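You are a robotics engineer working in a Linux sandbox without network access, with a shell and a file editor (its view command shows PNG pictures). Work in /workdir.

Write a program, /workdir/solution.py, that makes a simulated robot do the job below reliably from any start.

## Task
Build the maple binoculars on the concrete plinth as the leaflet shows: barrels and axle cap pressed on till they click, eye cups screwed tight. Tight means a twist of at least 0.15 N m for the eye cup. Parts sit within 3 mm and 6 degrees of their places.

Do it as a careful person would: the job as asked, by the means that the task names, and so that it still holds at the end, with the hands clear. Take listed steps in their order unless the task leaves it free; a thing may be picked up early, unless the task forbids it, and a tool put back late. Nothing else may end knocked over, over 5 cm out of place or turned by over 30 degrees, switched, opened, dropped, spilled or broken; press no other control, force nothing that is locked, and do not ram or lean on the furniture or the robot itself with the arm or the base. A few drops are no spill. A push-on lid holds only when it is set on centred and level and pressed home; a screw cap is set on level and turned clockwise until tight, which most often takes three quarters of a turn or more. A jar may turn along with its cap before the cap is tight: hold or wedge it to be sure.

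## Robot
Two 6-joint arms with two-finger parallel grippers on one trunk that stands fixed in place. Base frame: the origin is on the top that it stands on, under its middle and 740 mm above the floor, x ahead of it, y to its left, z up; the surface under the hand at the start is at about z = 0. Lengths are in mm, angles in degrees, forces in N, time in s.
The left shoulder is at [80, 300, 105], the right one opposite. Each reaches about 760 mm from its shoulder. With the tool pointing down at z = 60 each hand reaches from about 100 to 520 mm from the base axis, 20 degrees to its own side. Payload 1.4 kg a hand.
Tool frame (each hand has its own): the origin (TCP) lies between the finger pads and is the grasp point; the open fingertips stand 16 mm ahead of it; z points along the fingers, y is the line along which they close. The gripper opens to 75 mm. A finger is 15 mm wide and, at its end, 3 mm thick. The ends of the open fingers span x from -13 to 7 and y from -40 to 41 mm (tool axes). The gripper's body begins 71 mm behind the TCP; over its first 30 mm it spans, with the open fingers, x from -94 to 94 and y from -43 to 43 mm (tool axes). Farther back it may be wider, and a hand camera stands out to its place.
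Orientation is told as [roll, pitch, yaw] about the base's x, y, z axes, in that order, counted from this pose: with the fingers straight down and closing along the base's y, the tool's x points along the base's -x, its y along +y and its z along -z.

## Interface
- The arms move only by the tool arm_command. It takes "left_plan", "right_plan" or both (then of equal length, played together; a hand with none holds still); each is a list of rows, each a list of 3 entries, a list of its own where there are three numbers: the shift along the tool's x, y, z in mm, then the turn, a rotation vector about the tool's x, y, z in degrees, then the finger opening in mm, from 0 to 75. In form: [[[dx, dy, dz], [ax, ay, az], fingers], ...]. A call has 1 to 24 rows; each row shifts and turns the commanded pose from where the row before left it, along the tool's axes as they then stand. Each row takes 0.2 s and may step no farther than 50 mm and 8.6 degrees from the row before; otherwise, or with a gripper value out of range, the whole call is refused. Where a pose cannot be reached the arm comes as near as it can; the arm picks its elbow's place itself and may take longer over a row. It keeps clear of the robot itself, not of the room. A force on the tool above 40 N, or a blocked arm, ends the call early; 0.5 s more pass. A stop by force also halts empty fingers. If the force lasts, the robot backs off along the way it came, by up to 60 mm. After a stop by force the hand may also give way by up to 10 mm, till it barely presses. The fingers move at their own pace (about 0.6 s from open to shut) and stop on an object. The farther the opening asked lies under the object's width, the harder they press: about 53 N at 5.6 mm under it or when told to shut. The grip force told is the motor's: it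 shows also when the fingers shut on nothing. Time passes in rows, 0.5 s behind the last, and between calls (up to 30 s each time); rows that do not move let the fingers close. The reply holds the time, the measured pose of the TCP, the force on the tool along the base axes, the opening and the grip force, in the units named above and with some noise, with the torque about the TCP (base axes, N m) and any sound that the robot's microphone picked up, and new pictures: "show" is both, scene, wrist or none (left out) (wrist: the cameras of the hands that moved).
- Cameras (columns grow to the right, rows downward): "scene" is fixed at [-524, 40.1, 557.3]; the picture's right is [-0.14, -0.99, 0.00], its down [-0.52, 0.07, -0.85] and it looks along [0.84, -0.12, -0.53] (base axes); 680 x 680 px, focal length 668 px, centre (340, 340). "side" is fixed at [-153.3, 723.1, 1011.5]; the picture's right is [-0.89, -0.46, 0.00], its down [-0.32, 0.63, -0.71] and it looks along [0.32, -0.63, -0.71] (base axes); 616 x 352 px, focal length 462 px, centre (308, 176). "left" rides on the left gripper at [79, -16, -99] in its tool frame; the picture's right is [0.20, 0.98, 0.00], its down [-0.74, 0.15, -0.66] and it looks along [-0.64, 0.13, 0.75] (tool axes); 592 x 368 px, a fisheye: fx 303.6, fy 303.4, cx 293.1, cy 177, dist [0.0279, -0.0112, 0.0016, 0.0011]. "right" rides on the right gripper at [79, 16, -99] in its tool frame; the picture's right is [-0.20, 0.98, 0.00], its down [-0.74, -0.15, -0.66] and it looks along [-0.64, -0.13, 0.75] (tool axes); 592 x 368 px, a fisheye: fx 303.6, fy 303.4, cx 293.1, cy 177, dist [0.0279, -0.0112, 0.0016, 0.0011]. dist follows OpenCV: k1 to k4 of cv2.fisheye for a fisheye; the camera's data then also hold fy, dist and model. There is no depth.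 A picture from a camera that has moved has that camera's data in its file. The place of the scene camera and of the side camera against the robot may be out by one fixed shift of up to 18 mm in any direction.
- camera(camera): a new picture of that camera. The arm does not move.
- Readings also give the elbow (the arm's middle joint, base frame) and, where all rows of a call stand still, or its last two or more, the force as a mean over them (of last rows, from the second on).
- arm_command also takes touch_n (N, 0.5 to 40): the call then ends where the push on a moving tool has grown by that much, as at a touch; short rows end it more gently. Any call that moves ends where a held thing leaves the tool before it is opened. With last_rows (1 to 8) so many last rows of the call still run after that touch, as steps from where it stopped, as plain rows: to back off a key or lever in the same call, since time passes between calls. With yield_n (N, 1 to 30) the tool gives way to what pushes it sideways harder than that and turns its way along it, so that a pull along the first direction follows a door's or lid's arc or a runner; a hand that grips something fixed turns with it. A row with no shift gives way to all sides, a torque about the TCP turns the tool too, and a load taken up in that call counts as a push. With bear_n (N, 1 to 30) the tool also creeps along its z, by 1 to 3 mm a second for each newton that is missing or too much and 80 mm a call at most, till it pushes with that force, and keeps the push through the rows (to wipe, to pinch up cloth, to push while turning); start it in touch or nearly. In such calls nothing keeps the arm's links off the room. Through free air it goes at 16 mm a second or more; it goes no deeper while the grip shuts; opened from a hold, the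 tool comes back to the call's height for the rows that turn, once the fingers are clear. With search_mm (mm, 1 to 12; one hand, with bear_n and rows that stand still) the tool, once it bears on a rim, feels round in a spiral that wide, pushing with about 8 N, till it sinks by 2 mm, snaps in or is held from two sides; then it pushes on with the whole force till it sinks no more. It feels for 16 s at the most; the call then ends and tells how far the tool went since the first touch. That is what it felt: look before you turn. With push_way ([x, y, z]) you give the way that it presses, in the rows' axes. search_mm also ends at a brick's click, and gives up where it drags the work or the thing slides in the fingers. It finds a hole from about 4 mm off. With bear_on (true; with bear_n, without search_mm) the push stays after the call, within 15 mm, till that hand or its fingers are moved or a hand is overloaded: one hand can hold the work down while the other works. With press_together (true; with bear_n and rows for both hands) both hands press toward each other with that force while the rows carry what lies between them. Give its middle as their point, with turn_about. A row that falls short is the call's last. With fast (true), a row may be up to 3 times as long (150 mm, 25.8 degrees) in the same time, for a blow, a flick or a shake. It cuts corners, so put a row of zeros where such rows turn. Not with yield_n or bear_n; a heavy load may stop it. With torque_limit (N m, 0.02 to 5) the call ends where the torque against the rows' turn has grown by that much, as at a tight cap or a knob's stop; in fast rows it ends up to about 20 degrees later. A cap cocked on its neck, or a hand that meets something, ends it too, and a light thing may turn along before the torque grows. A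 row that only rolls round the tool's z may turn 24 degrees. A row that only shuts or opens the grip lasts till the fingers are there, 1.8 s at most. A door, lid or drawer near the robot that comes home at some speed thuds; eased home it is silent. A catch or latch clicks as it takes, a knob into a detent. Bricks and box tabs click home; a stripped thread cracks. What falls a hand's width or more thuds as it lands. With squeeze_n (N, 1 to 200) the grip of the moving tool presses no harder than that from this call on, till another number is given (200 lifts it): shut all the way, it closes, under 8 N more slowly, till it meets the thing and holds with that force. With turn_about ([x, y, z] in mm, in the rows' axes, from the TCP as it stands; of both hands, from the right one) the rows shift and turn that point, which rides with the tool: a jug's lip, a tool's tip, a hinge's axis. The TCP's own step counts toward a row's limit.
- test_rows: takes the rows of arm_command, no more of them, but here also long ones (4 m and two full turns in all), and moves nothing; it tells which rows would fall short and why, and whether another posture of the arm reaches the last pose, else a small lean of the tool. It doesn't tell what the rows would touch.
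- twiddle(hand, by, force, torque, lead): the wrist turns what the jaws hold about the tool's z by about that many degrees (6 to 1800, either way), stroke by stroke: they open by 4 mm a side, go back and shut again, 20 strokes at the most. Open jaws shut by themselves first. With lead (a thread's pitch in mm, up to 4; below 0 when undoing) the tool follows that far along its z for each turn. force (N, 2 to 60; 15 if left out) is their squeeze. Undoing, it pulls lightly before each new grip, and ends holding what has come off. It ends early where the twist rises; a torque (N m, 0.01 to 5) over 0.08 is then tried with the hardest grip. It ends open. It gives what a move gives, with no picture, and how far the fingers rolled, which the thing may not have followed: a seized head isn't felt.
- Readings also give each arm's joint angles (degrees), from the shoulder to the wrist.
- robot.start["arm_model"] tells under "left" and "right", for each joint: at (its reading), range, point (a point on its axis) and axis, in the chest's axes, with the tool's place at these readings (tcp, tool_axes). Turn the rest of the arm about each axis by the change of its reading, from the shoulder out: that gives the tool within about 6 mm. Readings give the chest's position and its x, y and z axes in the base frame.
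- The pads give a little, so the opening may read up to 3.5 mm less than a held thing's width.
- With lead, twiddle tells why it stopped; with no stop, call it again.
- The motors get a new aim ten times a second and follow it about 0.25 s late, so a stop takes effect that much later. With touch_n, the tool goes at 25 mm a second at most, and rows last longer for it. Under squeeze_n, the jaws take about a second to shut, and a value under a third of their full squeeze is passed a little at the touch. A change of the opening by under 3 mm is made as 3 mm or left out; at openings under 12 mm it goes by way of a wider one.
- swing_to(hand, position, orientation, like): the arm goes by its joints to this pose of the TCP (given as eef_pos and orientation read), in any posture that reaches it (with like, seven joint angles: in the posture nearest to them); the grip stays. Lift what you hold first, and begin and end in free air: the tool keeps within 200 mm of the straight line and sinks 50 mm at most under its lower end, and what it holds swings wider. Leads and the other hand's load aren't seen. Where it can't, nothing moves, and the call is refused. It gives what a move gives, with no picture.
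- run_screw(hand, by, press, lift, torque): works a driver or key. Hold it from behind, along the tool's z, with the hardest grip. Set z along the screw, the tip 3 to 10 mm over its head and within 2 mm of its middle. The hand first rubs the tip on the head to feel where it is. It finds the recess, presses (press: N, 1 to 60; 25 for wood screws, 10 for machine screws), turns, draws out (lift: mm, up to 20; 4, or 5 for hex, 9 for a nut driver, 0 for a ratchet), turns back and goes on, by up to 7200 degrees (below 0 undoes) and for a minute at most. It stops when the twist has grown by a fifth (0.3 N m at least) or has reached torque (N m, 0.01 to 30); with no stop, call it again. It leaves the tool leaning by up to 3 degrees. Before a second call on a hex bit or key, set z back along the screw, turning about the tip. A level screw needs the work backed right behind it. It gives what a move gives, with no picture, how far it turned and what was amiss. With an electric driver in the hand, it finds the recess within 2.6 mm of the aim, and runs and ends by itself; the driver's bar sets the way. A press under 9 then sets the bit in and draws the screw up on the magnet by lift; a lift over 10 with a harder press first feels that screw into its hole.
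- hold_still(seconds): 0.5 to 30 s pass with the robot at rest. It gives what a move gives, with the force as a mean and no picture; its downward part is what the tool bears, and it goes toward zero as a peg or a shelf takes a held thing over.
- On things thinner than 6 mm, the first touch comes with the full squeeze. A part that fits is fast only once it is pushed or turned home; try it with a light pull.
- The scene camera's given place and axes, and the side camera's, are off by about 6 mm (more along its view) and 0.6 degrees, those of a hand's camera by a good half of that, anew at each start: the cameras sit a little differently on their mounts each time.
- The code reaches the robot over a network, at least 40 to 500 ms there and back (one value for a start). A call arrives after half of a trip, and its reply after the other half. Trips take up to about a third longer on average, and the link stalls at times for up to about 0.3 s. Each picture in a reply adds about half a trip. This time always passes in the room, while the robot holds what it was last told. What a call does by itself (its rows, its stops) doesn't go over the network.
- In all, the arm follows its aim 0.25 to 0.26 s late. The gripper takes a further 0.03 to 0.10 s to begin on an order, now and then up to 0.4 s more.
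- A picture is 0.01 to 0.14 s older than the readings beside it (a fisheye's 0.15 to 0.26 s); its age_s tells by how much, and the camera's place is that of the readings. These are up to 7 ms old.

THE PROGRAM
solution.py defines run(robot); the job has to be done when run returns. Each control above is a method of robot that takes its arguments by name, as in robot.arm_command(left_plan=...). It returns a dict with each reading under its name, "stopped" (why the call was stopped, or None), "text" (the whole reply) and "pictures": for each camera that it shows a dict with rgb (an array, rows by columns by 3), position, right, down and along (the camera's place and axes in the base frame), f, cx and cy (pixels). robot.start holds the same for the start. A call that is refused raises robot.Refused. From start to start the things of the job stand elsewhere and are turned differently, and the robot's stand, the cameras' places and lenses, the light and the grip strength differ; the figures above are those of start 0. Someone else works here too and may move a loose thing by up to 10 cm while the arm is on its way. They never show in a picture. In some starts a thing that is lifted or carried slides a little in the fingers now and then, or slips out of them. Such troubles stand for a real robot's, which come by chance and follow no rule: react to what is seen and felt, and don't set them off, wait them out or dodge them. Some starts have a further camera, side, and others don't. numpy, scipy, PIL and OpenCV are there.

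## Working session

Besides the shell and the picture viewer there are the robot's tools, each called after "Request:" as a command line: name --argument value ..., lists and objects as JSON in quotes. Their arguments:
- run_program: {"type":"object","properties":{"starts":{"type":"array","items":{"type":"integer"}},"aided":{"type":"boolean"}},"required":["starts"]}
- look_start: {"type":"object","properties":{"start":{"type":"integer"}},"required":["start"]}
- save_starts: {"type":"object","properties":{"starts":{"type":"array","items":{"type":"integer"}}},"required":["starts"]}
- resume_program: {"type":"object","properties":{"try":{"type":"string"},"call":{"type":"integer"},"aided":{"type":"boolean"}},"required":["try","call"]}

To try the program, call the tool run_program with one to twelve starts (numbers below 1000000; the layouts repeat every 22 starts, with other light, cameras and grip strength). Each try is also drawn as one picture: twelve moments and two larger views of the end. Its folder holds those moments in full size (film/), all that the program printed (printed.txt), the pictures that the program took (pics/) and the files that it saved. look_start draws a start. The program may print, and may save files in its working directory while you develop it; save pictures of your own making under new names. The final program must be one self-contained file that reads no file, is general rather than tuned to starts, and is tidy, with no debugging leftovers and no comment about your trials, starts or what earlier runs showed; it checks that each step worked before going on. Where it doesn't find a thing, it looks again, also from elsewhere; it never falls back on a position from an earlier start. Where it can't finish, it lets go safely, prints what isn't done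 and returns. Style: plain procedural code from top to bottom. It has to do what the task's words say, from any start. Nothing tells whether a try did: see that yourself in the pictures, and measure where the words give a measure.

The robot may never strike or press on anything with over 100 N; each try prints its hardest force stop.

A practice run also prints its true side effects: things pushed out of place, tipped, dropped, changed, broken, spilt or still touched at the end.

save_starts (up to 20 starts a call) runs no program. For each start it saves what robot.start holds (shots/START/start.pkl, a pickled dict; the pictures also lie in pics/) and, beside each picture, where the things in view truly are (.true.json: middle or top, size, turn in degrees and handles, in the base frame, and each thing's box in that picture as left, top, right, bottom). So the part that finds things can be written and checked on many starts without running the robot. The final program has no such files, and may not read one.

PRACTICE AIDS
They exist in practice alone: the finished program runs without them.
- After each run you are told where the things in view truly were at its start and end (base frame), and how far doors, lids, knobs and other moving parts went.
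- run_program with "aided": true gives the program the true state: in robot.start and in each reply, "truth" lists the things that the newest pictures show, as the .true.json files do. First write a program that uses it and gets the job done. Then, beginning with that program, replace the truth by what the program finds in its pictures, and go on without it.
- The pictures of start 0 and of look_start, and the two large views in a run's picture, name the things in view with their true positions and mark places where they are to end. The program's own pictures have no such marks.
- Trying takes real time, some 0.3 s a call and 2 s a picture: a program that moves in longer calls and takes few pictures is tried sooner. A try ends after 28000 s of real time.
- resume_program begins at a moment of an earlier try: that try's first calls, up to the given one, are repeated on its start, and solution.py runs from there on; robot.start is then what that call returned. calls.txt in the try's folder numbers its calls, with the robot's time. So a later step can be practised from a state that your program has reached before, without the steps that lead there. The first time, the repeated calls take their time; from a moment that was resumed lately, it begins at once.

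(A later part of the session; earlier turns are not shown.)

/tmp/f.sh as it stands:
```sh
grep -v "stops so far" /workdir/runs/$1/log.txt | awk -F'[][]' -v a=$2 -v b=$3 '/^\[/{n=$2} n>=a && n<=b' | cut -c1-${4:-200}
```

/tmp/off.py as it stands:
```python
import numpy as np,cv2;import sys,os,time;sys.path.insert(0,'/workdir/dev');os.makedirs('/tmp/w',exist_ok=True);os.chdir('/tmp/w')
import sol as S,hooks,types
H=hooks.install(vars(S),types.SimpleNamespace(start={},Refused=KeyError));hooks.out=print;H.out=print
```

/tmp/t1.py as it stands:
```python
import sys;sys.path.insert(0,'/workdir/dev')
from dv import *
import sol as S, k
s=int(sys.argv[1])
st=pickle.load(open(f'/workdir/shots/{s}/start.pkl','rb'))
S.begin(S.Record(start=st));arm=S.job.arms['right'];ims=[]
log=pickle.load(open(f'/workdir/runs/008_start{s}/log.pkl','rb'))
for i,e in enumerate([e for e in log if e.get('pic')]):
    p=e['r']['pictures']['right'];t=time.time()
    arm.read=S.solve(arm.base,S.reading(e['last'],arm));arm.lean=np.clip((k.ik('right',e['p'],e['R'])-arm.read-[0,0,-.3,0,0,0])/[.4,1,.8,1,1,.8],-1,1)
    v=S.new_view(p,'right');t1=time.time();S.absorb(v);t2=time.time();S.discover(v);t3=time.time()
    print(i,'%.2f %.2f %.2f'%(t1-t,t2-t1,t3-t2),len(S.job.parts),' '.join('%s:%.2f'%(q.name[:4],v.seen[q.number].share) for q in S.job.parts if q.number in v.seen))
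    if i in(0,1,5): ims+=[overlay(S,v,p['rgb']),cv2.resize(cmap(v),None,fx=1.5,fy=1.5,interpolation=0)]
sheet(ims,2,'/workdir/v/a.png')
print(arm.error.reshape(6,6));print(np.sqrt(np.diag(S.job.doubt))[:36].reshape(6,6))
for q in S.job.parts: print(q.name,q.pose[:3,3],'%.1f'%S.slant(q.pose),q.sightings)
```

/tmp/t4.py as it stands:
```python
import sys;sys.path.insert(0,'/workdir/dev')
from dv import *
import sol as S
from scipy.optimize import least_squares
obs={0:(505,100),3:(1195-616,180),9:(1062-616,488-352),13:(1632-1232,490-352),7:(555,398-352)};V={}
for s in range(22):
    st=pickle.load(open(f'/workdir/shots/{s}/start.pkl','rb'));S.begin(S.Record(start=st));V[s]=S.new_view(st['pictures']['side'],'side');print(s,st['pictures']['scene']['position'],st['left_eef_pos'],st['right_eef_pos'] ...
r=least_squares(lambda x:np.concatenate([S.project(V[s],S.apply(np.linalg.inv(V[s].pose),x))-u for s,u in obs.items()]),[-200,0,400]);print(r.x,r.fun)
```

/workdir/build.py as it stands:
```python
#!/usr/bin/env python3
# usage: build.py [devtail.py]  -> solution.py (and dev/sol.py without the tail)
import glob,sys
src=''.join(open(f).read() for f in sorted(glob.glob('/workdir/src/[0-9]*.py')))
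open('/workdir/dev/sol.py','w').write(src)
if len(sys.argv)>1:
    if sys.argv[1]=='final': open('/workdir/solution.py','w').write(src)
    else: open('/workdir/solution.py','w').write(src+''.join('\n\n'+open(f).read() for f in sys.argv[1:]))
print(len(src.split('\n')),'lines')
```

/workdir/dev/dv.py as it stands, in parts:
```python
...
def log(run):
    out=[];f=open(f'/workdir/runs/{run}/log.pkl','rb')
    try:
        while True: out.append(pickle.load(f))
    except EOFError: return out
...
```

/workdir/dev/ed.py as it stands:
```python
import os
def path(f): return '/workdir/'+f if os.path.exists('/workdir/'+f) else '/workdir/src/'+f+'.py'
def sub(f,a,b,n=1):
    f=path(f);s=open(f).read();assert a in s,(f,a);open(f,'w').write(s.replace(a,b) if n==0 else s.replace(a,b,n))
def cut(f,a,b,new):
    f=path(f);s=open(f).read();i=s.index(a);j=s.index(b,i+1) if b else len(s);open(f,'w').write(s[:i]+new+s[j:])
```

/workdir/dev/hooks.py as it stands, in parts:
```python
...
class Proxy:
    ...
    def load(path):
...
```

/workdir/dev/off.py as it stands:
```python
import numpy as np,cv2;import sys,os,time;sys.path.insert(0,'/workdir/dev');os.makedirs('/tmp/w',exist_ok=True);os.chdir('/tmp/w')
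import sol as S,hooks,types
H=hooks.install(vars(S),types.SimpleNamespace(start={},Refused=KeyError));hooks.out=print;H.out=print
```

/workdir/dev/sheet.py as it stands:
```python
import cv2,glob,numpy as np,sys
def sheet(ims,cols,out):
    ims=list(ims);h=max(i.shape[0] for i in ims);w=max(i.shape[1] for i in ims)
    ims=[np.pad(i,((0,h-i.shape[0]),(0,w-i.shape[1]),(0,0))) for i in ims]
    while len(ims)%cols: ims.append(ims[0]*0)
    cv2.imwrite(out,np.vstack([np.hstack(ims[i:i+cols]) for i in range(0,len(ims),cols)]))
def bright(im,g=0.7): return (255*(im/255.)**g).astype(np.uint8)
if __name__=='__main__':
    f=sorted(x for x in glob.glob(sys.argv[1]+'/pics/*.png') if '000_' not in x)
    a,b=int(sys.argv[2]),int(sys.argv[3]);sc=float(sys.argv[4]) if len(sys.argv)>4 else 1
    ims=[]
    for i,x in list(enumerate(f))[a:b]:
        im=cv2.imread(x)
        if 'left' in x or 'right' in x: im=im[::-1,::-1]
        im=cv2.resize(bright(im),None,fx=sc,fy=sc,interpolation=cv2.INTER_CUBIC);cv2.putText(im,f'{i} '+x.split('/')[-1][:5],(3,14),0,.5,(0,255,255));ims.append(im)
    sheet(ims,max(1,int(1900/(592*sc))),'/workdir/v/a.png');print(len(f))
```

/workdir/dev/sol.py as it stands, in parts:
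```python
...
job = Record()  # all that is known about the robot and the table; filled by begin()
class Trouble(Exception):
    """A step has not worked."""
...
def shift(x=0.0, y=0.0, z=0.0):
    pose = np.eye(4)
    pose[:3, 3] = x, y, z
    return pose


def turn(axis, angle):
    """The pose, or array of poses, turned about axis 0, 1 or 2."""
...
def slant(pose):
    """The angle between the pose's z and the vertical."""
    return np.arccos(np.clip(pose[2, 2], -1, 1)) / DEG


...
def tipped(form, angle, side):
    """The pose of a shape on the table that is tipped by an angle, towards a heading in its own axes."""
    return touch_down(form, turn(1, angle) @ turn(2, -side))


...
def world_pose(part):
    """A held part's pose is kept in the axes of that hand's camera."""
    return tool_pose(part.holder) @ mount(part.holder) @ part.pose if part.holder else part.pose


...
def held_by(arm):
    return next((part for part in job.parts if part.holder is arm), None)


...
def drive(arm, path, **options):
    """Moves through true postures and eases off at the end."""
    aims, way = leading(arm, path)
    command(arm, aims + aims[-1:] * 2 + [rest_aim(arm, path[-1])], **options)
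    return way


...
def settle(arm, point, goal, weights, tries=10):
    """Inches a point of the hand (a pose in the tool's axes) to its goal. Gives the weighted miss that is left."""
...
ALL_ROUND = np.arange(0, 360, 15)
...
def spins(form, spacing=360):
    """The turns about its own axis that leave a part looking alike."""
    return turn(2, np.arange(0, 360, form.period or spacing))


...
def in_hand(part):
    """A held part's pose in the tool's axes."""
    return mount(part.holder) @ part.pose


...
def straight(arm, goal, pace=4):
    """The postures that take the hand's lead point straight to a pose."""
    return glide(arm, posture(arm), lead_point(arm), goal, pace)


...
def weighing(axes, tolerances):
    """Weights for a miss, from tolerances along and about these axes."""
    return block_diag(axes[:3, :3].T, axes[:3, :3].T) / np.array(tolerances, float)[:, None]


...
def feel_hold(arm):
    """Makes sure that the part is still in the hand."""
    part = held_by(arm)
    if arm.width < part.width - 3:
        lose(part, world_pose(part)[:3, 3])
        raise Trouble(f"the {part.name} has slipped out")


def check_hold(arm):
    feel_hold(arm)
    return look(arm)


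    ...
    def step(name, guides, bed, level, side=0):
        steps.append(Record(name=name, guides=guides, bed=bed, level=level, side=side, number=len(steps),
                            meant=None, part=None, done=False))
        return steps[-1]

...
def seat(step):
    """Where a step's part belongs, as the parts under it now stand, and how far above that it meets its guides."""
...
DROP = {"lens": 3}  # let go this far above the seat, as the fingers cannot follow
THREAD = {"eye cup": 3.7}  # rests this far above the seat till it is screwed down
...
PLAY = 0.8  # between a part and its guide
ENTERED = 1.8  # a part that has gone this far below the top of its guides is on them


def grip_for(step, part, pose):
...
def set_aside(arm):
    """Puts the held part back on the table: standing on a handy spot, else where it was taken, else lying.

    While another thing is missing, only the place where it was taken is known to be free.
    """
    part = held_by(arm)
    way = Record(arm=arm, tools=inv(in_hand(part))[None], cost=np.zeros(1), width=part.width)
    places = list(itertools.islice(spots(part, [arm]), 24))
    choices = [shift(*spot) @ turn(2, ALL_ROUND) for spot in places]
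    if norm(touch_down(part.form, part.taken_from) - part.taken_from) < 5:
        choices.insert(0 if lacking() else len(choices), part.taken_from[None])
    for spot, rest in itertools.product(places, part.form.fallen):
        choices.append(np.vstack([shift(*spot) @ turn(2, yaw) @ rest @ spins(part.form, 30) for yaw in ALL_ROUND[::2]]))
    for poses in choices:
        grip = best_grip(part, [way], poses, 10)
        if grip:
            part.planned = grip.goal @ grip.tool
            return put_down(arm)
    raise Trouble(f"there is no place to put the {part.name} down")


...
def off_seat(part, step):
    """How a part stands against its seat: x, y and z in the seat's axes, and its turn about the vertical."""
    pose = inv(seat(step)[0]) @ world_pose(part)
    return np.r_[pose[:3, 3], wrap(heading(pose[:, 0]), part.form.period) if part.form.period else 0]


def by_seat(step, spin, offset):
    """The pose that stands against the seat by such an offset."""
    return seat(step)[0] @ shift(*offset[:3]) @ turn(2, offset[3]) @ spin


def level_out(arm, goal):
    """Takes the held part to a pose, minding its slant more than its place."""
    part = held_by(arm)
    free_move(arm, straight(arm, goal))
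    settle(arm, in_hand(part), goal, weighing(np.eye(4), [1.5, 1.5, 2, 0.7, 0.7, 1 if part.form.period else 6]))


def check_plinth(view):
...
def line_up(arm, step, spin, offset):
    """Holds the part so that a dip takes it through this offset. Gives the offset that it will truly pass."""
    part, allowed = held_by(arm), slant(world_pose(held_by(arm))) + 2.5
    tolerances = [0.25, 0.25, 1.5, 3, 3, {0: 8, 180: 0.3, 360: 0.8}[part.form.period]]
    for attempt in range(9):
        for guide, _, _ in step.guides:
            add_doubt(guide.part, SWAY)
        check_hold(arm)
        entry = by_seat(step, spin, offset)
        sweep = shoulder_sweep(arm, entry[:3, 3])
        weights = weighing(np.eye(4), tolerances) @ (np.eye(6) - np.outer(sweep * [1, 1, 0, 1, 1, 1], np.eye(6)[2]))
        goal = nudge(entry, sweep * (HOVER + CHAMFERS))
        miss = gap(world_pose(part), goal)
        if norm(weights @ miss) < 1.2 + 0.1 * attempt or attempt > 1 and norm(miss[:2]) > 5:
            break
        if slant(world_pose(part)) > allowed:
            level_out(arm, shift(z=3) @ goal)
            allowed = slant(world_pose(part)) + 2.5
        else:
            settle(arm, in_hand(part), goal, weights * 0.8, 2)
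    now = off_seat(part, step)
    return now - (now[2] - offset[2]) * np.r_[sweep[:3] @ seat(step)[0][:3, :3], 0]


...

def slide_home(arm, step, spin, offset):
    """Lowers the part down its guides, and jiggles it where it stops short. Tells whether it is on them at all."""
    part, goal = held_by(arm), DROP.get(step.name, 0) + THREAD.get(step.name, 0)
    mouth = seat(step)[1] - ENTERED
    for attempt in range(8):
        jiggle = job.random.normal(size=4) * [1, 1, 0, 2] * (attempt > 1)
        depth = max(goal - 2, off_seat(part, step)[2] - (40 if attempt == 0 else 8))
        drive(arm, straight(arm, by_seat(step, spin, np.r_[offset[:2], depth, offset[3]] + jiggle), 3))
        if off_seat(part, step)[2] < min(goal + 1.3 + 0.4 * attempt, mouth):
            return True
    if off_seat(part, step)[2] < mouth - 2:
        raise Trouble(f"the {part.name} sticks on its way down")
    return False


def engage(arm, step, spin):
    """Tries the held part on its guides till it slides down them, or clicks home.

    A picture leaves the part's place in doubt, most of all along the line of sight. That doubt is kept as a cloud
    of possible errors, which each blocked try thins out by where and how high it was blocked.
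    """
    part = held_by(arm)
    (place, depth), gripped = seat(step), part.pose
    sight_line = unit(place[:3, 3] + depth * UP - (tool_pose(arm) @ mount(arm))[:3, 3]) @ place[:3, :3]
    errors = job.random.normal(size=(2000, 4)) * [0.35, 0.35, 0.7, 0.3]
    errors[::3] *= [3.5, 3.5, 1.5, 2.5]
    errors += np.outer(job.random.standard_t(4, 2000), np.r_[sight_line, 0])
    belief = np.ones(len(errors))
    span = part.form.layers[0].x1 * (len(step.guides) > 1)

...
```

```bash
cd /workdir; cat > /tmp/q1.py <<'EOF'
import sys;sys.path.insert(0,'/workdir/dev')
from dv import *
run,a,b,arm=sys.argv[1],int(sys.argv[2]),int(sys.argv[3]),sys.argv[4];names=sys.argv[5:]
for n,name,kw,r in log(run):
    if a<=n<=b:
        print(n,name[:6],*[r.get(arm+k) for k in('_eef_pos','_orientation','_force','_gripper_width')],r.get('heard') or '',*[(t['centre'],t.get('tilt')) for t in r.get('truth') or [] if t['name'] in names])
EOF
python3 /tmp/q1.py 043_start73 684 698 left "long eyepiece" "eyepiece yoke"; bash /tmp/f.sh 043_start73 656 698 200 | grep look | head -8;  grep -B8 "sticks" runs/040_start51/log.txt | cut -c1-200; grep -A40 "put_on yoke" runs/043_start72/log.txt | grep -v "look\|settle" | cut -c1-200 | head; python3 /tmp/q1.py 043_start68 227 233 right "lens hood" "concrete plinth"
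```

```text
684 camera None None None None  ([387.0, 169.0, 148.0], 0) ([354.0, 173.0, 206.0], 1)
685 arm_co [352.4, 184.7, 208.4] [2.2, -29.1, -13.8] [1.1, -0.3, 1.4] 21.3  ([387.0, 169.0, 148.0], 0) ([354.0, 174.0, 206.0], 1)
686 camera None None None None  ([387.0, 169.0, 148.0], 0) ([354.0, 174.0, 206.0], 1)
687 arm_co [355.1, 183.6, 201.0] [2.6, -27.5, -13.9] [-1.9, 0.9, -2.1] 21.3  ([387.0, 169.0, 148.0], 0) ([356.0, 172.0, 198.0], 3)
688 arm_co [355.6, 183.3, 190.9] [1.8, -33.9, -14.7] [-4.1, 0.9, 8.6] 21.3  ([387.0, 168.0, 148.0], 1) ([357.0, 172.0, 191.0], 4)
689 arm_co [355.7, 183.6, 192.3] [2.3, -30.8, -14.8] [-0.8, -0.1, 0.7] 21.3  ([387.0, 168.0, 148.0], 1) ([357.0, 171.0, 191.0], 1)
690 arm_co [355.2, 184.3, 191.9] [2.8, -31.1, -11.9] [1.0, -2.1, 4.5] 21.3  ([387.0, 169.0, 148.0], 0) ([356.0, 172.0, 191.0], 1)
691 arm_co [356.2, 183.0, 192.0] [2.4, -30.9, -15.8] [1.3, 0.1, 4.6] 21.3  ([387.0, 168.0, 148.0], 1) ([357.0, 171.0, 191.0], 1)
692 arm_co [357.0, 183.4, 191.9] [1.9, -30.7, -19.0] [0.0, -1.0, 4.5] 21.3  ([388.0, 168.0, 148.0], 1) ([358.0, 171.0, 191.0], 1)
693 arm_co [355.7, 182.8, 192.2] [2.7, -31.3, -13.4] [-1.4, 0.3, 2.8] 21.3  ([388.0, 168.0, 148.0], 1) ([357.0, 172.0, 191.0], 1)
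694 arm_co [355.5, 183.8, 191.7] [2.7, -30.8, -16.3] [0.7, -1.6, 4.2] 21.3  ([388.0, 168.0, 148.0], 0) ([356.0, 172.0, 190.0], 1)
695 arm_co [356.8, 183.7, 191.6] [1.9, -31.1, -17.3] [1.3, -2.0, 5.3] 21.3  ([388.0, 168.0, 148.0], 1) ([358.0, 171.0, 191.0], 1)
696 swing_ [356.5, 183.3, 191.8] [1.8, -31.1, -17.3] [-0.4, -1.1, 0.0] 21.3  ([388.0, 168.0, 148.0], 1) ([358.0, 171.0, 191.0], 1)
697 arm_co [357.9, 182.9, 232.8] [1.7, -31.5, -17.5] [-0.5, 0.6, -1.3] 21.3  ([388.0, 168.0, 148.0], 0) ([359.0, 171.0, 232.0], 1)
698 camera None None None None  ([388.0, 168.0, 148.0], 0) ([359.0, 171.0, 232.0], 1)
[657]   look l 18  eye15:98
[662]   look l 18  eye15:97
[666]   look l 18 HELD 87% step [ 0.11 -0.1   0.42  0.    0.52 -0.  ] yok1:90 hou2:88 hou10:55 rin14:63 eye15:87 rin16:81 cap17:79
[669]   look l 18 HELD 93% step [-0.2   0.03  0.87 -0.17  0.87  0.12] yok1:92 hou2:85 eye15:93 rin16:80 cap17:67
[671]     look l 18 HELD 86% step [-0.02 -0.1   0.72  0.09  0.92 -0.06] yok1:94 hou2:81 hou10:85 rin14:56 eye15:86 cap17:82
[674]     look l 18 HELD 94% step [ 0.1  -0.04  0.38  0.18  0.06 -0.12] yok1:95 hou2:85 hou10:83 rin14:57 eye15:94
[677]     look l 18 HELD 84% step [ 0.08  0.01  0.46 -0.1   0.41  0.07] yok1:93 hou2:81 hou10:80 rin14:54 eye15:84 bar5:75
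[680]     look l 18 HELD 90% step [ 0.09  0.01  0.54  0.06  0.49 -0.04] yok1:91 hou2:79 hou10:87 rin14:57 eye15:91 bar5:51
[780]     settle 3 steps [ 2.04 -0.02 -1.18 -0.48 -0.86 -0.29] -> [ 0.99 -0.4   0.33 -0.62 -1.04 -0.32] 3.7
[781]     look l 18 HELD 83% step [ 0.03  0.07 -0.21 -0.51  0.2   0.34] yok1:90 hou2:82 eye15:83 hou10:84 rin14:56
[783]     settle 2 steps [ 1.02  0.43 -1.05 -0.54 -0.78 -0.19] -> [-0.06 -0.05  0.51 -1.39 -0.75  1.05] 0.6
[784]     look l 18 HELD 83% step [ 0.18  0.09 -0.52 -0.6  -0.14  0.4 ] yok1:91 hou2:91 eye15:83 hou10:78 rin14:55
[785]     settle 1 steps [-0.04 -0.35  0.62 -1.44 -0.82  0.94] -> [ 0.19 -0.14  0.03 -1.23 -0.76  0.69] 0.9
[786]     look l 18 HELD 81% step [ 0.11  0.05 -0.37 -0.31 -0.03  0.2 ] yok1:92 hou2:82 eye15:82 hou10:80 rin14:55
[786]    line_up -> PECK want [1.16 0.02] got [1.03 0.09] yaw 0.00 0.00
[787]    dip -> al/ac [ 2.4 -0.3] over-top -4.7 over-seat 30.3 tilt [ 1.6  -1.34] yaw 0.0 F [-0.6, -0.4, -1.6] w 21.2 
[795] PRINT Trying again: the long eyepiece sticks on its way down.
[471]  put_on yoke
[477]   level_out -> al/ac [-0.44  1.03] over-top 4.9 over-seat 50.7 tilt [0.1  0.29] yaw 0.1 F [-0.7, 0.8, -0.4] w 28.5
[477]   engage yoke
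[491]    line_up -> PECK want [-0.11 -0.02] got [-0.25  0.07] yaw -0.09 0.16
[492]    dip -> al/ac [0.42 1.1 ] over-top -5.0 over-seat 40.9 tilt [0.31 1.75] yaw 0.1 F [-1.8, -0.5, -2.4] w 28.5 
[497]    slide_home -> al/ac [2.18 0.46] over-top -43.5 over-seat 2.4 tilt [-0.94 -0.31] yaw -1.8 F [0.1, 0.9, 1.2] w 28.5 True
[497]   engage -> al/ac [2.18 0.46] over-top -43.5 over-seat 2.4 tilt [-0.94 -0.31] yaw -1.8 F [0.1, 0.9, 1.2] w 28.5
[501]   find_on_guides -> 0.85 [-0.01 -1.23 -0.54 -0.28]
[501] carry_out -> PLACED yoke [-0.01 -1.23 -0.54 -0.28] slant 0.8
[501] carry_out === 10 focus ring cpu 61 real 1156
227 arm_co [219.4, -234.4, 62.6] [2.7, -33.8, 79.3] [-1.5, 2.7, -0.5] 54.7  ([259.0, -258.0, 16.0], 0) ([298.0, -292.0, 39.0], 0) ([222.0, -224.0, 53.0], 3)
228 camera None None None None  ([259.0, -258.0, 16.0], 0) ([298.0, -292.0, 39.0], 0) ([222.0, -224.0, 53.0], 3)
229 arm_co [218.0, -234.3, 58.3] [5.2, -33.4, 77.9] [-2.7, 1.7, 2.9] 54.7  ([259.0, -258.0, 16.0], 0) ([298.0, -292.0, 39.0], 0) ([220.0, -224.0, 48.0], 1)
230 arm_co [218.0, -234.5, 58.1] [5.3, -33.3, 77.9] [-1.2, 2.4, 3.7] 54.7  ([259.0, -258.0, 16.0], 0) ([298.0, -292.0, 39.0], 0) ([220.0, -224.0, 48.0], 1)
231 arm_co [218.1, -234.3, 58.3] [5.2, -33.4, 77.9] [-0.2, 2.8, 0.0] 54.7  ([259.0, -258.0, 16.0], 0) ([298.0, -292.0, 39.0], 0) ([220.0, -224.0, 48.0], 1)
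232 arm_co [220.0, -234.2, 63.9] [2.4, -34.0, 79.4] [-0.1, 1.0, -1.4] 54.7  ([259.0, -258.0, 16.0], 0) ([298.0, -292.0, 39.0], 0) ([223.0, -225.0, 55.0], 3)
233 camera None None None None  ([259.0, -258.0, 16.0], 0) ([298.0, -292.0, 39.0], 0) ([223.0, -225.0, 55.0], 3)
```

```bash
cd /workdir; python3 /tmp/q1.py 043_start69 586 660 right "eyepiece yoke" "prism housing" | grep -v "^.... *arm_co.*xx" | awk 'NR%2==1 || /^(62[0-5]|64[0-5])/' | cut -c1-210; bash /tmp/f.sh 043_start69 572 642 200 | grep "look" | cut -c1-150; python3 - <<'EOF'
import cv2,numpy as np,glob
a=[cv2.imread(f'/workdir/runs/043_start69/ov/{p}.jpg') for p in('0536','0587')]
f=sorted(glob.glob('/workdir/runs/043_start69/ov/06[234]*.jpg'));a+=[cv2.imread(f[0]),cv2.imread(f[4])];print(f)
cv2.imwrite('/workdir/v/a.png',np.vstack([np.hstack(a[:2]),np.hstack(a[2:])]))
EOF
```

```text
586 arm_co [376.3, -231.5, 208.3] [0.9, 36.4, 122.1] [0.3, -0.2, -0.9] 28.8  ([361.0, -205.0, 197.0], 0) ([385.0, -244.0, 150.0], 1) ([337.0, -166.0, 150.0], 1)
588 swing_ [376.3, -231.4, 208.3] [0.9, 36.4, 122.1] [-1.0, -1.1, -0.9] 28.8  ([361.0, -205.0, 197.0], 0) ([385.0, -244.0, 150.0], 1) ([337.0, -166.0, 150.0], 1)
590 arm_co [375.1, -232.6, 209.8] [-0.9, 36.3, 119.6] [0.3, 1.4, -0.3] 28.8  ([360.0, -205.0, 198.0], 2) ([385.0, -244.0, 150.0], 1) ([337.0, -166.0, 150.0], 1)
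592 arm_co [374.8, -232.6, 209.8] [-0.8, 36.1, 119.6] [-1.8, 0.3, -2.1] 28.8  ([360.0, -205.0, 198.0], 2) ([385.0, -244.0, 150.0], 1) ([337.0, -166.0, 150.0], 1)
594 camera None None None None  ([360.0, -205.0, 198.0], 2) ([385.0, -244.0, 150.0], 1) ([337.0, -166.0, 150.0], 1)
596 arm_co [374.8, -232.4, 209.8] [-0.6, 36.1, 119.9] [-2.7, -1.6, -2.3] 28.8  ([360.0, -205.0, 198.0], 2) ([385.0, -244.0, 150.0], 1) ([337.0, -166.0, 150.0], 1)
598 arm_co [374.9, -232.4, 209.7] [-0.5, 36.1, 120.0] [-1.6, -1.6, -1.2] 28.8  ([360.0, -205.0, 198.0], 2) ([385.0, -244.0, 150.0], 1) ([337.0, -166.0, 150.0], 1)
600 camera None None None None  ([360.0, -205.0, 198.0], 2) ([385.0, -244.0, 150.0], 1) ([337.0, -166.0, 150.0], 1)
602 arm_co [374.9, -232.6, 209.8] [-0.6, 36.1, 119.9] [-0.7, -1.0, -2.1] 28.8  ([360.0, -205.0, 198.0], 2) ([385.0, -244.0, 150.0], 1) ([337.0, -166.0, 150.0], 1)
604 swing_ [375.1, -232.4, 209.8] [-0.7, 36.1, 119.9] [-1.0, -1.4, -2.7] 28.8  ([360.0, -205.0, 198.0], 2) ([385.0, -244.0, 150.0], 1) ([337.0, -166.0, 150.0], 1)
606 arm_co [374.8, -232.4, 209.4] [-0.5, 35.8, 120.0] [-1.4, 0.0, -1.4] 28.8  ([360.0, -205.0, 198.0], 2) ([385.0, -244.0, 150.0], 1) ([337.0, -166.0, 150.0], 1)
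608 arm_co [376.1, -230.9, 213.2] [0.2, 42.0, 121.4] [0.4, -0.1, -0.9] 28.8  ([362.0, -206.0, 199.0], 6) ([385.0, -244.0, 150.0], 1) ([337.0, -166.0, 150.0], 1)
610 arm_co [376.6, -232.4, 212.3] [0.7, 42.1, 121.8] [0.5, 2.3, 1.3] 28.8  ([362.0, -207.0, 198.0], 6) ([385.0, -244.0, 150.0], 1) ([337.0, -167.0, 150.0], 1)
612 arm_co [376.4, -232.5, 212.4] [0.7, 42.2, 121.8] [-0.3, -0.2, -0.6] 28.8  ([362.0, -207.0, 198.0], 6) ([385.0, -245.0, 150.0], 1) ([337.0, -167.0, 150.0], 1)
614 arm_co [376.4, -232.5, 212.5] [0.7, 42.2, 121.8] [-0.7, -0.4, -0.8] 28.8  ([362.0, -207.0, 198.0], 6) ([385.0, -245.0, 150.0], 1) ([337.0, -167.0, 150.0], 1)
616 swing_ [376.5, -232.5, 212.5] [0.6, 42.2, 121.7] [-0.2, -0.4, -1.0] 28.8  ([362.0, -207.0, 198.0], 6) ([385.0, -245.0, 150.0], 1) ([337.0, -167.0, 150.0], 1)
618 arm_co [375.1, -232.5, 212.0] [-0.4, 42.1, 120.1] [-0.7, -1.4, -1.1] 28.8  ([361.0, -207.0, 198.0], 6) ([385.0, -244.0, 150.0], 2) ([337.0, -167.0, 150.0], 2)
620 arm_co [375.5, -232.8, 211.9] [-0.2, 42.0, 120.4] [-0.9, -1.8, 0.2] 28.8  ([361.0, -207.0, 198.0], 6) ([385.0, -244.0, 150.0], 1) ([337.0, -167.0, 150.0], 1)
621 arm_co [375.3, -232.0, 211.9] [0.0, 42.0, 120.8] [0.9, -0.1, 0.4] 28.8  ([361.0, -207.0, 198.0], 6) ([385.0, -244.0, 150.0], 1) ([337.0, -167.0, 150.0], 1)
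622 arm_co [379.8, -231.8, 211.8] [1.2, 43.6, 121.8] [-3.0, -1.7, 2.6] 28.8  ([365.0, -207.0, 198.0], 5) ([385.0, -244.0, 150.0], 2) ([339.0, -167.0, 151.0], 4)
623 arm_co [379.8, -232.0, 211.5] [1.3, 43.6, 121.8] [-3.8, -3.0, 3.8] 28.8  ([365.0, -207.0, 198.0], 5) ([385.0, -244.0, 150.0], 2) ([339.0, -167.0, 151.0], 4)
624 arm_co [379.9, -232.4, 212.4] [1.2, 43.7, 121.8] [-1.9, -1.5, -1.5] 28.8  ([365.0, -207.0, 198.0], 5) ([385.0, -244.0, 150.0], 2) ([339.0, -167.0, 151.0], 4)
625 arm_co [378.7, -233.6, 216.4] [-0.1, 43.6, 120.8] [-1.4, -0.8, -2.1] 28.8  ([364.0, -208.0, 203.0], 5) ([385.0, -245.0, 150.0], 1) ([337.0, -167.0, 150.0], 1)
626 camera None None None None  ([364.0, -208.0, 203.0], 5) ([385.0, -245.0, 150.0], 1) ([337.0, -167.0, 150.0], 1)
628 arm_co [374.8, -232.0, 209.3] [0.9, 41.5, 121.2] [-1.1, 0.0, -1.2] 28.8  ([360.0, -206.0, 196.0], 3) ([385.0, -245.0, 150.0], 1) ([337.0, -167.0, 150.0], 1)
630 camera None None None None  ([359.0, -206.0, 196.0], 3) ([385.0, -245.0, 150.0], 1) ([337.0, -167.0, 150.0], 1)
632 arm_co [374.5, -232.3, 209.3] [0.7, 41.2, 121.0] [-1.9, -0.2, -1.4] 28.8  ([360.0, -206.0, 196.0], 3) ([385.0, -245.0, 150.0], 1) ([337.0, -167.0, 150.0], 1)
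634 arm_co [374.0, -232.3, 209.0] [0.8, 41.3, 121.1] [-0.5, 0.3, -0.8] 28.8  ([359.0, -206.0, 196.0], 3) ([385.0, -245.0, 150.0], 1) ([337.0, -167.0, 150.0], 1)
636 camera None None None None  ([360.0, -207.0, 197.0], 4) ([385.0, -245.0, 150.0], 1) ([337.0, -167.0, 150.0], 1)
638 arm_co [374.1, -232.1, 209.2] [0.2, 41.1, 120.6] [-1.3, -1.1, -2.3] 28.8  ([359.0, -206.0, 196.0], 3) ([385.0, -245.0, 150.0], 1) ([337.0, -167.0, 150.0], 1)
640 arm_co [373.9, -232.6, 209.1] [0.4, 41.3, 120.7] [-1.2, 0.6, -1.4] 28.8  ([359.0, -206.0, 196.0], 3) ([385.0, -245.0, 150.0], 1) ([337.0, -167.0, 150.0], 1)
641 camera None None None None  ([359.0, -206.0, 196.0], 3) ([385.0, -245.0, 150.0], 1) ([337.0, -167.0, 150.0], 1)
642 arm_co [377.0, -231.8, 209.8] [0.9, 42.2, 121.2] [-3.0, -2.4, 1.7] 28.8  ([363.0, -206.0, 197.0], 4) ([385.0, -244.0, 150.0], 2) ([339.0, -167.0, 150.0], 3)
643 arm_co [377.2, -231.0, 209.2] [0.8, 42.2, 121.2] [-1.5, -0.2, 4.8] 28.8  ([363.0, -206.0, 197.0], 4) ([385.0, -244.0, 150.0], 2) ([338.0, -167.0, 150.0], 3)
644 arm_co [377.2, -231.8, 209.8] [0.7, 42.2, 121.1] [-1.9, -0.8, -1.3] 28.8  ([363.0, -206.0, 197.0], 4) ([385.0, -244.0, 150.0], 2) ([338.0, -167.0, 150.0], 3)
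645 arm_co [375.9, -233.1, 214.7] [-0.7, 42.0, 120.1] [-0.1, 0.4, -2.2] 28.8  ([361.0, -207.0, 202.0], 4) ([385.0, -245.0, 150.0], 1) ([337.0, -167.0, 150.0], 1)
646 camera None None None None  ([361.0, -207.0, 202.0], 4) ([385.0, -245.0, 150.0], 1) ([337.0, -167.0, 150.0], 1)
648 arm_co [372.7, -235.0, 208.5] [1.1, 41.9, 121.2] [-2.9, -0.7, -2.5] 28.8  ([358.0, -209.0, 196.0], 3) ([385.0, -245.0, 150.0], 1) ([337.0, -167.0, 150.0], 1)
650 camera None None None None  ([360.0, -207.0, 196.0], 3) ([385.0, -245.0, 150.0], 1) ([337.0, -167.0, 150.0], 1)
652 camera None None None None  ([359.0, -207.0, 197.0], 3) ([385.0, -245.0, 150.0], 1) ([337.0, -167.0, 150.0], 1)
654 camera None None None None  ([359.0, -208.0, 197.0], 3) ([385.0, -245.0, 150.0], 1) ([337.0, -167.0, 150.0], 1)
656 arm_co [376.5, -232.4, 208.5] [0.1, 42.2, 120.4] [-3.1, -2.4, 3.5] 28.8  ([362.0, -207.0, 196.0], 3) ([385.0, -244.0, 150.0], 1) ([338.0, -167.0, 150.0], 2)
658 arm_co [375.5, -233.6, 213.8] [-1.4, 42.1, 119.5] [0.3, 0.8, -0.8] 28.8  ([361.0, -208.0, 201.0], 4) ([385.0, -245.0, 150.0], 1) ([337.0, -167.0, 150.0], 1)
660 arm_co [375.6, -231.8, 207.9] [0.9, 41.3, 121.6] [-1.3, -0.3, -1.3] 28.8  ([361.0, -206.0, 195.0], 2) ([385.0, -245.0, 150.0], 1) ([337.0, -167.0, 150.0], 1)
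[575]   look r 18 HELD 73% step [ 0.28 -0.04 -0.66 -0.6  -0.54 -0.5 ] bri2:76 hou9:84 yok6:74 pli0:100
[578]   look r 18 HELD 78% step [ 0.12 -0.04 -0.35 -1.31  0.02 -0.74] hou9:84 yok6:78 pli0:100
[587]     look r 18 HELD 72% step [ 0.28  0.11 -0.65 -1.82 -0.94 -1.36] hou9:84 yok6:73 pli0:97
[591]     look r 18 HELD 72% step [ 0.26 -0.06 -0.28 -1.31  1.61 -0.37] hou9:79 yok6:73 pli0:100
[594]     look r 18 HELD 73% step [ 0.31  0.48 -0.68 -3.87 -0.41 -2.31] hou9:78 yok6:74 pli0:100
[597]     look r 18 HELD 79% step [ 0.3   0.73 -0.64 -5.32 -1.64 -3.73] hou9:77 yok6:79 pli0:100
[600]     look r 18 HELD 79% step [ 0.43  0.73 -0.89 -5.13 -1.6  -3.73] hou9:78 yok6:79 pli0:100
[603]     look r 18 HELD 79% step [ 0.15  0.71 -0.4  -5.64 -1.48 -3.95] hou9:84 yok6:80 pli0:100
[607]     look r 18 HELD 83% step [ 1.   -0.51 -2.25  0.48 -5.73  0.76] SLID hou9:83 yok6:83 pli0:100
[615]     look r 18 HELD 83% step [-0.71  0.28  1.5  -0.84  4.92 -0.85] hou9:94 yok6:84 pli0:100
[619]     look r 18 HELD 93% step [-0.72  0.3   1.51 -1.04  4.66 -1.06] hou9:95 yok6:94 pli0:96
[626]     look r 18 HELD 84% step [ 0.05  0.04 -0.07  0.23  0.39  0.21] hou9:100 yok6:85 pli0:100
[630]     look r 18 HELD 88% step [-0.34  0.47  0.63 -1.58  3.49 -1.56] hou9:94 yok6:89 pli0:100
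[633]     look r 18 HELD 87% step [-0.12  0.47  0.19 -1.63  2.31 -1.68] hou9:88 yok6:88 pli0:100
[636]     look r 18 HELD 86% step [-0.28  0.29  0.51 -0.91  3.   -0.95] hou9:89 yok6:87 pli0:100
[639]     look r 18 HELD 91% step [-0.29  0.45  0.5  -1.59  3.12 -1.54] hou9:87 yok6:92 pli0:100
[641]     look r 18 HELD 88% step [-0.17  0.47  0.28 -1.59  3.06 -1.62] hou9:93 yok6:89 pli0:100
['/workdir/runs/043_start69/ov/0626.jpg', '/workdir/runs/043_start69/ov/0630.jpg', '/workdir/runs/043_start69/ov/0633.jpg', '/workdir/runs/043_start69/ov/0636.jpg', '/workdir/runs/043_start69/ov/0639.jpg', '/workdir/runs/043_start69/ov/0641.jpg', '/workdir/runs/043_start69/ov/0646.jpg']
```

View /workdir/v/a.png

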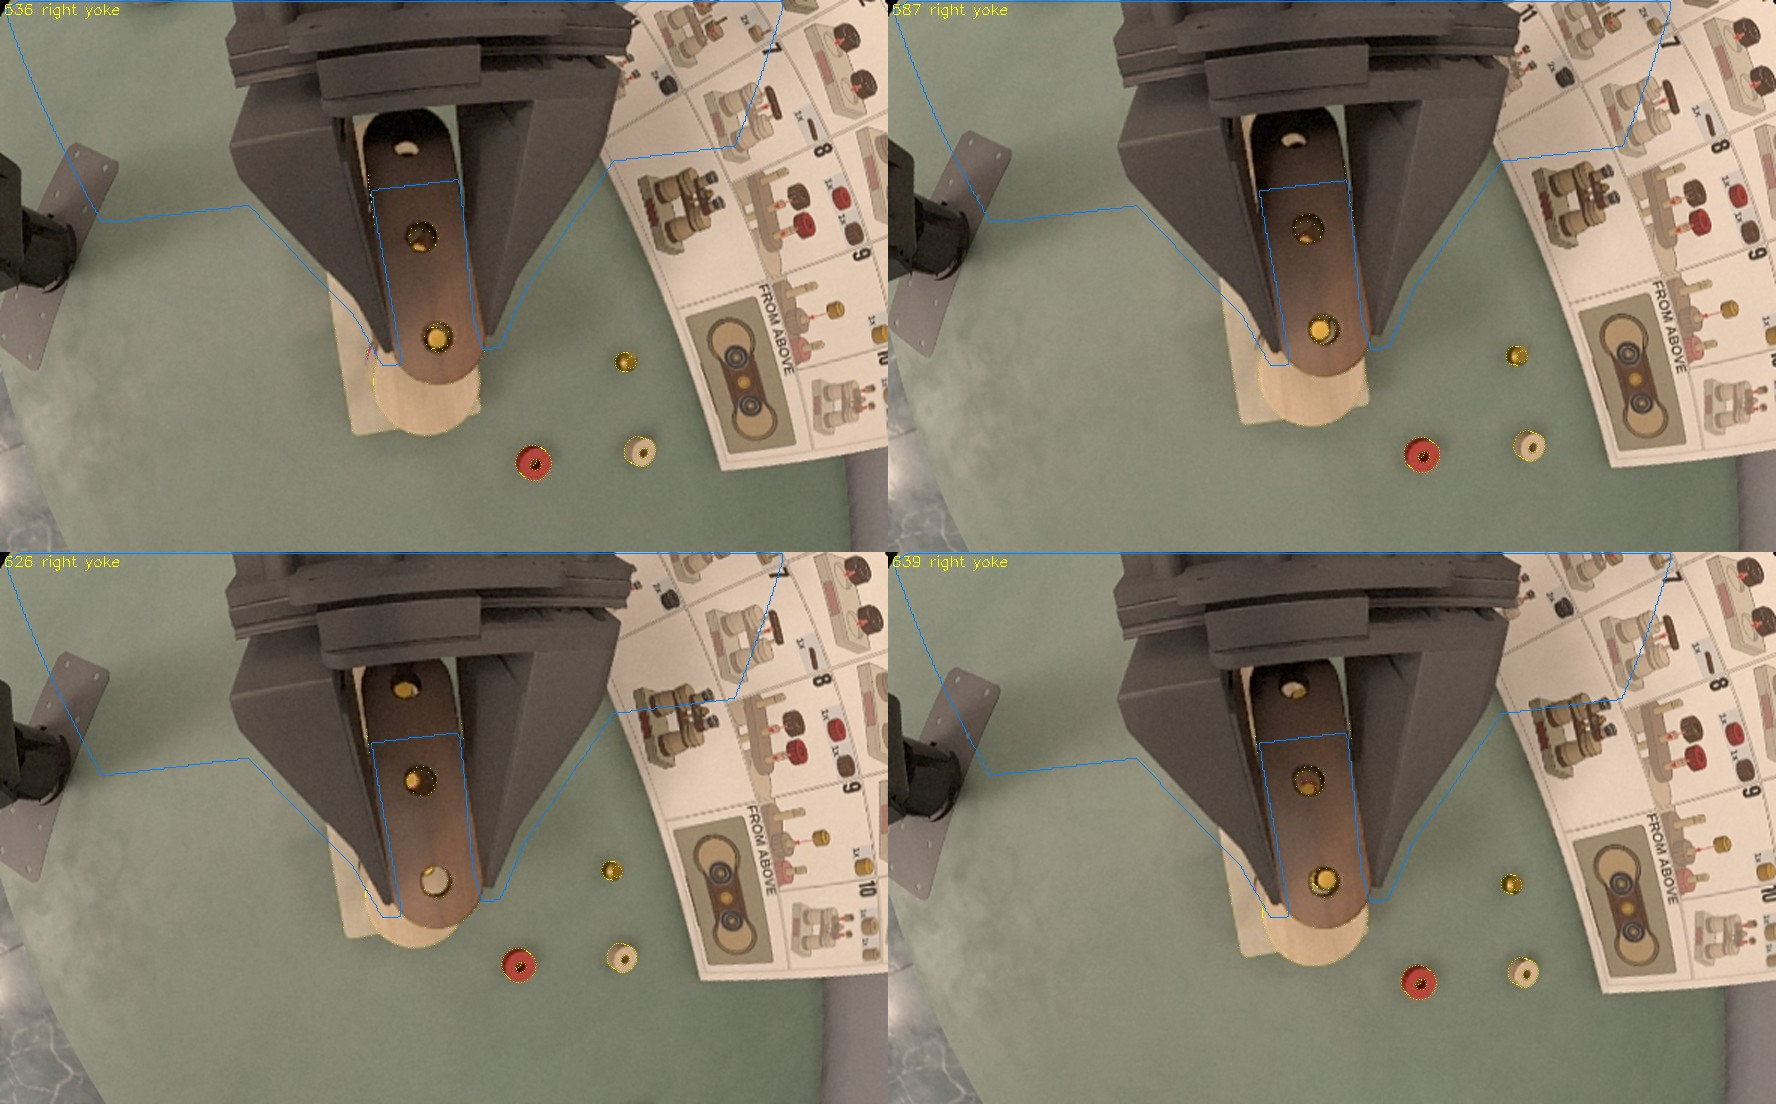

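```bash
cd /workdir; cat > /tmp/e1.py <<'EOF'
import sys;sys.path.insert(0,'/workdir/dev')
from ed import *
cut('8_build','''def slide_home(arm''','''def engage(arm''','''def slide_home(arm, step, spin, offset):
    """Lowers the part down its guides. Tells whether it is on them at all.

    Where it stops short it is jiggled. Off a ledge, such as a pin's shoulder or the axle's top, it is lifted for that.
    """
    part, goal = held_by(arm), DROP.get(step.name, 0) + THREAD.get(step.name, 0)
    mouth, aim, stops = seat(step)[1] - ENTERED, np.array(offset), 0
    while stops < 9:
        height = off_seat(part, step)[2]
        aim[2] = max(goal - 2, height - (14 if height > mouth - LEDGES else 40))
        drive(arm, straight(arm, by_seat(step, spin, aim), 3))
        before, height = height, off_seat(part, step)[2]
        if height < min(goal + 1.3 + 0.35 * stops, mouth):
            return True
        if height < min(aim[2] + 3, before - 5):
            continue
        aim = offset + job.random.normal(size=4) * [1, 1, 0, 1.5] * (stops > 0)
        stops += 1
        if height > goal + 6:
            aim[2] = height + 4
            drive(arm, straight(arm, by_seat(step, spin, aim), 2))
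            check_hold(arm)
            settle(arm, in_hand(part), by_seat(step, spin, aim), weighing(np.eye(4), [0.5, 0.5, 1.5, 2, 2, 4]), 4)
    if off_seat(part, step)[2] < mouth - 2:
        raise Trouble(f"the {part.name} sticks on its way down")
    return False


''')
sub('8_build','''ENTERED = 1.8  # a part that has gone this far below the top of its guides is on them
''','''ENTERED = 1.8  # a part that has gone this far below the top of its guides is on them
LEDGES = 14  # and so much farther down it has passed all that it can catch on
''')
sub('8_build','''    settle(arm, in_hand(part), goal, weighing(np.eye(4), [1.5, 1.5, 2, 0.7, 0.7, 1 if part.form.period else 6]))
''','''    settle(arm, in_hand(part), goal, weighing(np.eye(4), [1.5, 1.5, 2, 0.7, 0.7, 1 if part.form.period else 6]))
    part.least_slant = slant(world_pose(part))
''')
sub('8_build','''    part, allowed = held_by(arm), slant(world_pose(held_by(arm))) + 2.5
''','''    part = held_by(arm)
''')
sub('8_build','''        if slant(world_pose(part)) > allowed:
            level_out(arm, shift(z=3) @ goal)
            allowed = slant(world_pose(part)) + 2.5
''','''        if slant(world_pose(part)) > part.least_slant + 3:
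            level_out(arm, shift(z=3) @ goal)
''')
sub('8_build','''else where it was taken, else lying.''','''else where it was taken, else leaning or lying.''')
cut('8_build','''    for spot, rest in itertools.product(places, part.form.fallen):''','''    for poses in choices:''','''    leaning = [np.array([tipped(part.form, lean, side) for side in ALL_ROUND[::2]]) for lean in (12, 25)]
    for poses, spot in itertools.product(leaning + [rest @ spins(part.form, 30) for rest in part.form.fallen], places):
        choices.append(np.vstack([shift(*spot) @ turn(2, yaw) @ poses for yaw in ALL_ROUND[::2]]))
''')
EOF
python3 /tmp/e1.py; ./build.py; python3 - <<'EOF'
exec(open('/tmp/off.py').read())
H.load('043_start69/st/0751_set_aside')
S.put_down=lambda arm:print('goal',S.slant(S.held_by(arm).planned@S.in_hand(S.held_by(arm))))
t=time.time();S.set_aside(S.job.working);print(time.time()-t)
EOF
cat dev/t4.py; ls runs/043_start69/st | tail -22 | tr '\n' ' '; ls runs/043_start73/st | grep -A3 -B1 0663; ls runs/040_start51/st | grep engage | tail -4;  ls runs/043_start68/st | grep engage | head -3
```

```text
2640 lines
[751] set_aside 
goal 11.999999999999986
0.11527204513549805
def run(robot):
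    import sys,time,json,glob;sys.path.insert(0,'/workdir/dev');import hooks
    H=hooks.install(globals(),robot);H.resume()
    try:
        for step in job.steps:
            if not step.done: persist(carry_out,step)
        if 'finish' in globals(): finish()
    except hooks.Budget as e: print(e)
    except Exception: hooks.out(hooks.traceback.format_exc());print(hooks.traceback.format_exc()[-160:])
    H.snap('end');H.finish()
0481_pick.pkl 0493_put_on.pkl 0509_engage.pkl 0550_set_aside.pkl 0560_carry_out.pkl 0560_pick.pkl 0572_put_on.pkl 0586_engage.pkl 0751_set_aside.pkl 0753_set_aside.pkl 0755_set_aside.pkl 0757_set_aside.pkl 0759_set_aside.pkl 0761_set_aside.pkl 0763_set_aside.pkl 0766_set_aside.pkl 0768_set_aside.pkl 0770_set_aside.pkl 0772_set_aside.pkl 0774_set_aside.pkl 0776_end.pkl 0776_set_aside.pkl 0653_pick.pkl
0663_put_on.pkl
0670_engage.pkl
0698_set_aside.pkl
0708_carry_out.pkl
0827_engage.pkl
0884_engage.pkl
0910_engage.pkl
1053_engage.pkl
0193_engage.pkl
0222_engage.pkl
0513_engage.pkl
```

```bash
cd /workdir; ls; ls runs | tail -20; wc -l src/*; cat build.py; cat dev/t1.py dev/t4.py; cat dev/resume.txt
```

```text
build.py
dev
kin0.py
mp.py
pics
runs
shots
solution.py
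src
start0
t.py
tl.py
v
042_start46
042_start51
042_start52
042_start54
042_start55
042_start58
042_start60
042_start62
043_start66
043_start67
043_start68
043_start69
043_start70
043_start71
043_start72
043_start73
043_start74
043_start75
043_start76
043_start77
   253 src/1_base.py
   154 src/2_arm.py
   437 src/3_see.py
   167 src/4_find.py
   341 src/5_move.py
   259 src/6_survey.py
   287 src/7_hand.py
   572 src/8_build.py
   169 src/9_run.py
  2639 total
#!/usr/bin/env python3
# usage: build.py [devtail.py]  -> solution.py (and dev/sol.py without the tail)
import glob,sys
src=''.join(open(f).read() for f in sorted(glob.glob('/workdir/src/[0-9]*.py')))
open('/workdir/dev/sol.py','w').write(src)
if len(sys.argv)>1:
    if sys.argv[1]=='final': open('/workdir/solution.py','w').write(src)
    else: open('/workdir/solution.py','w').write(src+''.join('\n\n'+open(f).read() for f in sys.argv[1:]))
print(len(src.split('\n')),'lines')
_run=run
def run(robot):
    import sys,time;sys.path.insert(0,'/workdir/dev');import hooks
    H=hooks.install(globals(),robot)
    try: _run(H.P)
    except hooks.Budget as e: print(e)
    except Exception: hooks.out(hooks.traceback.format_exc());print(hooks.traceback.format_exc()[-160:])
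    H.snap('end');H.finish()
def run(robot):
    import sys,time,json,glob;sys.path.insert(0,'/workdir/dev');import hooks
    H=hooks.install(globals(),robot);H.resume()
    try:
        for step in job.steps:
            if not step.done: persist(carry_out,step)
        if 'finish' in globals(): finish()
    except hooks.Budget as e: print(e)
    except Exception: hooks.out(hooks.traceback.format_exc());print(hooks.traceback.format_exc()[-160:])
    H.snap('end');H.finish()
030_start1/st/0639_screw
```

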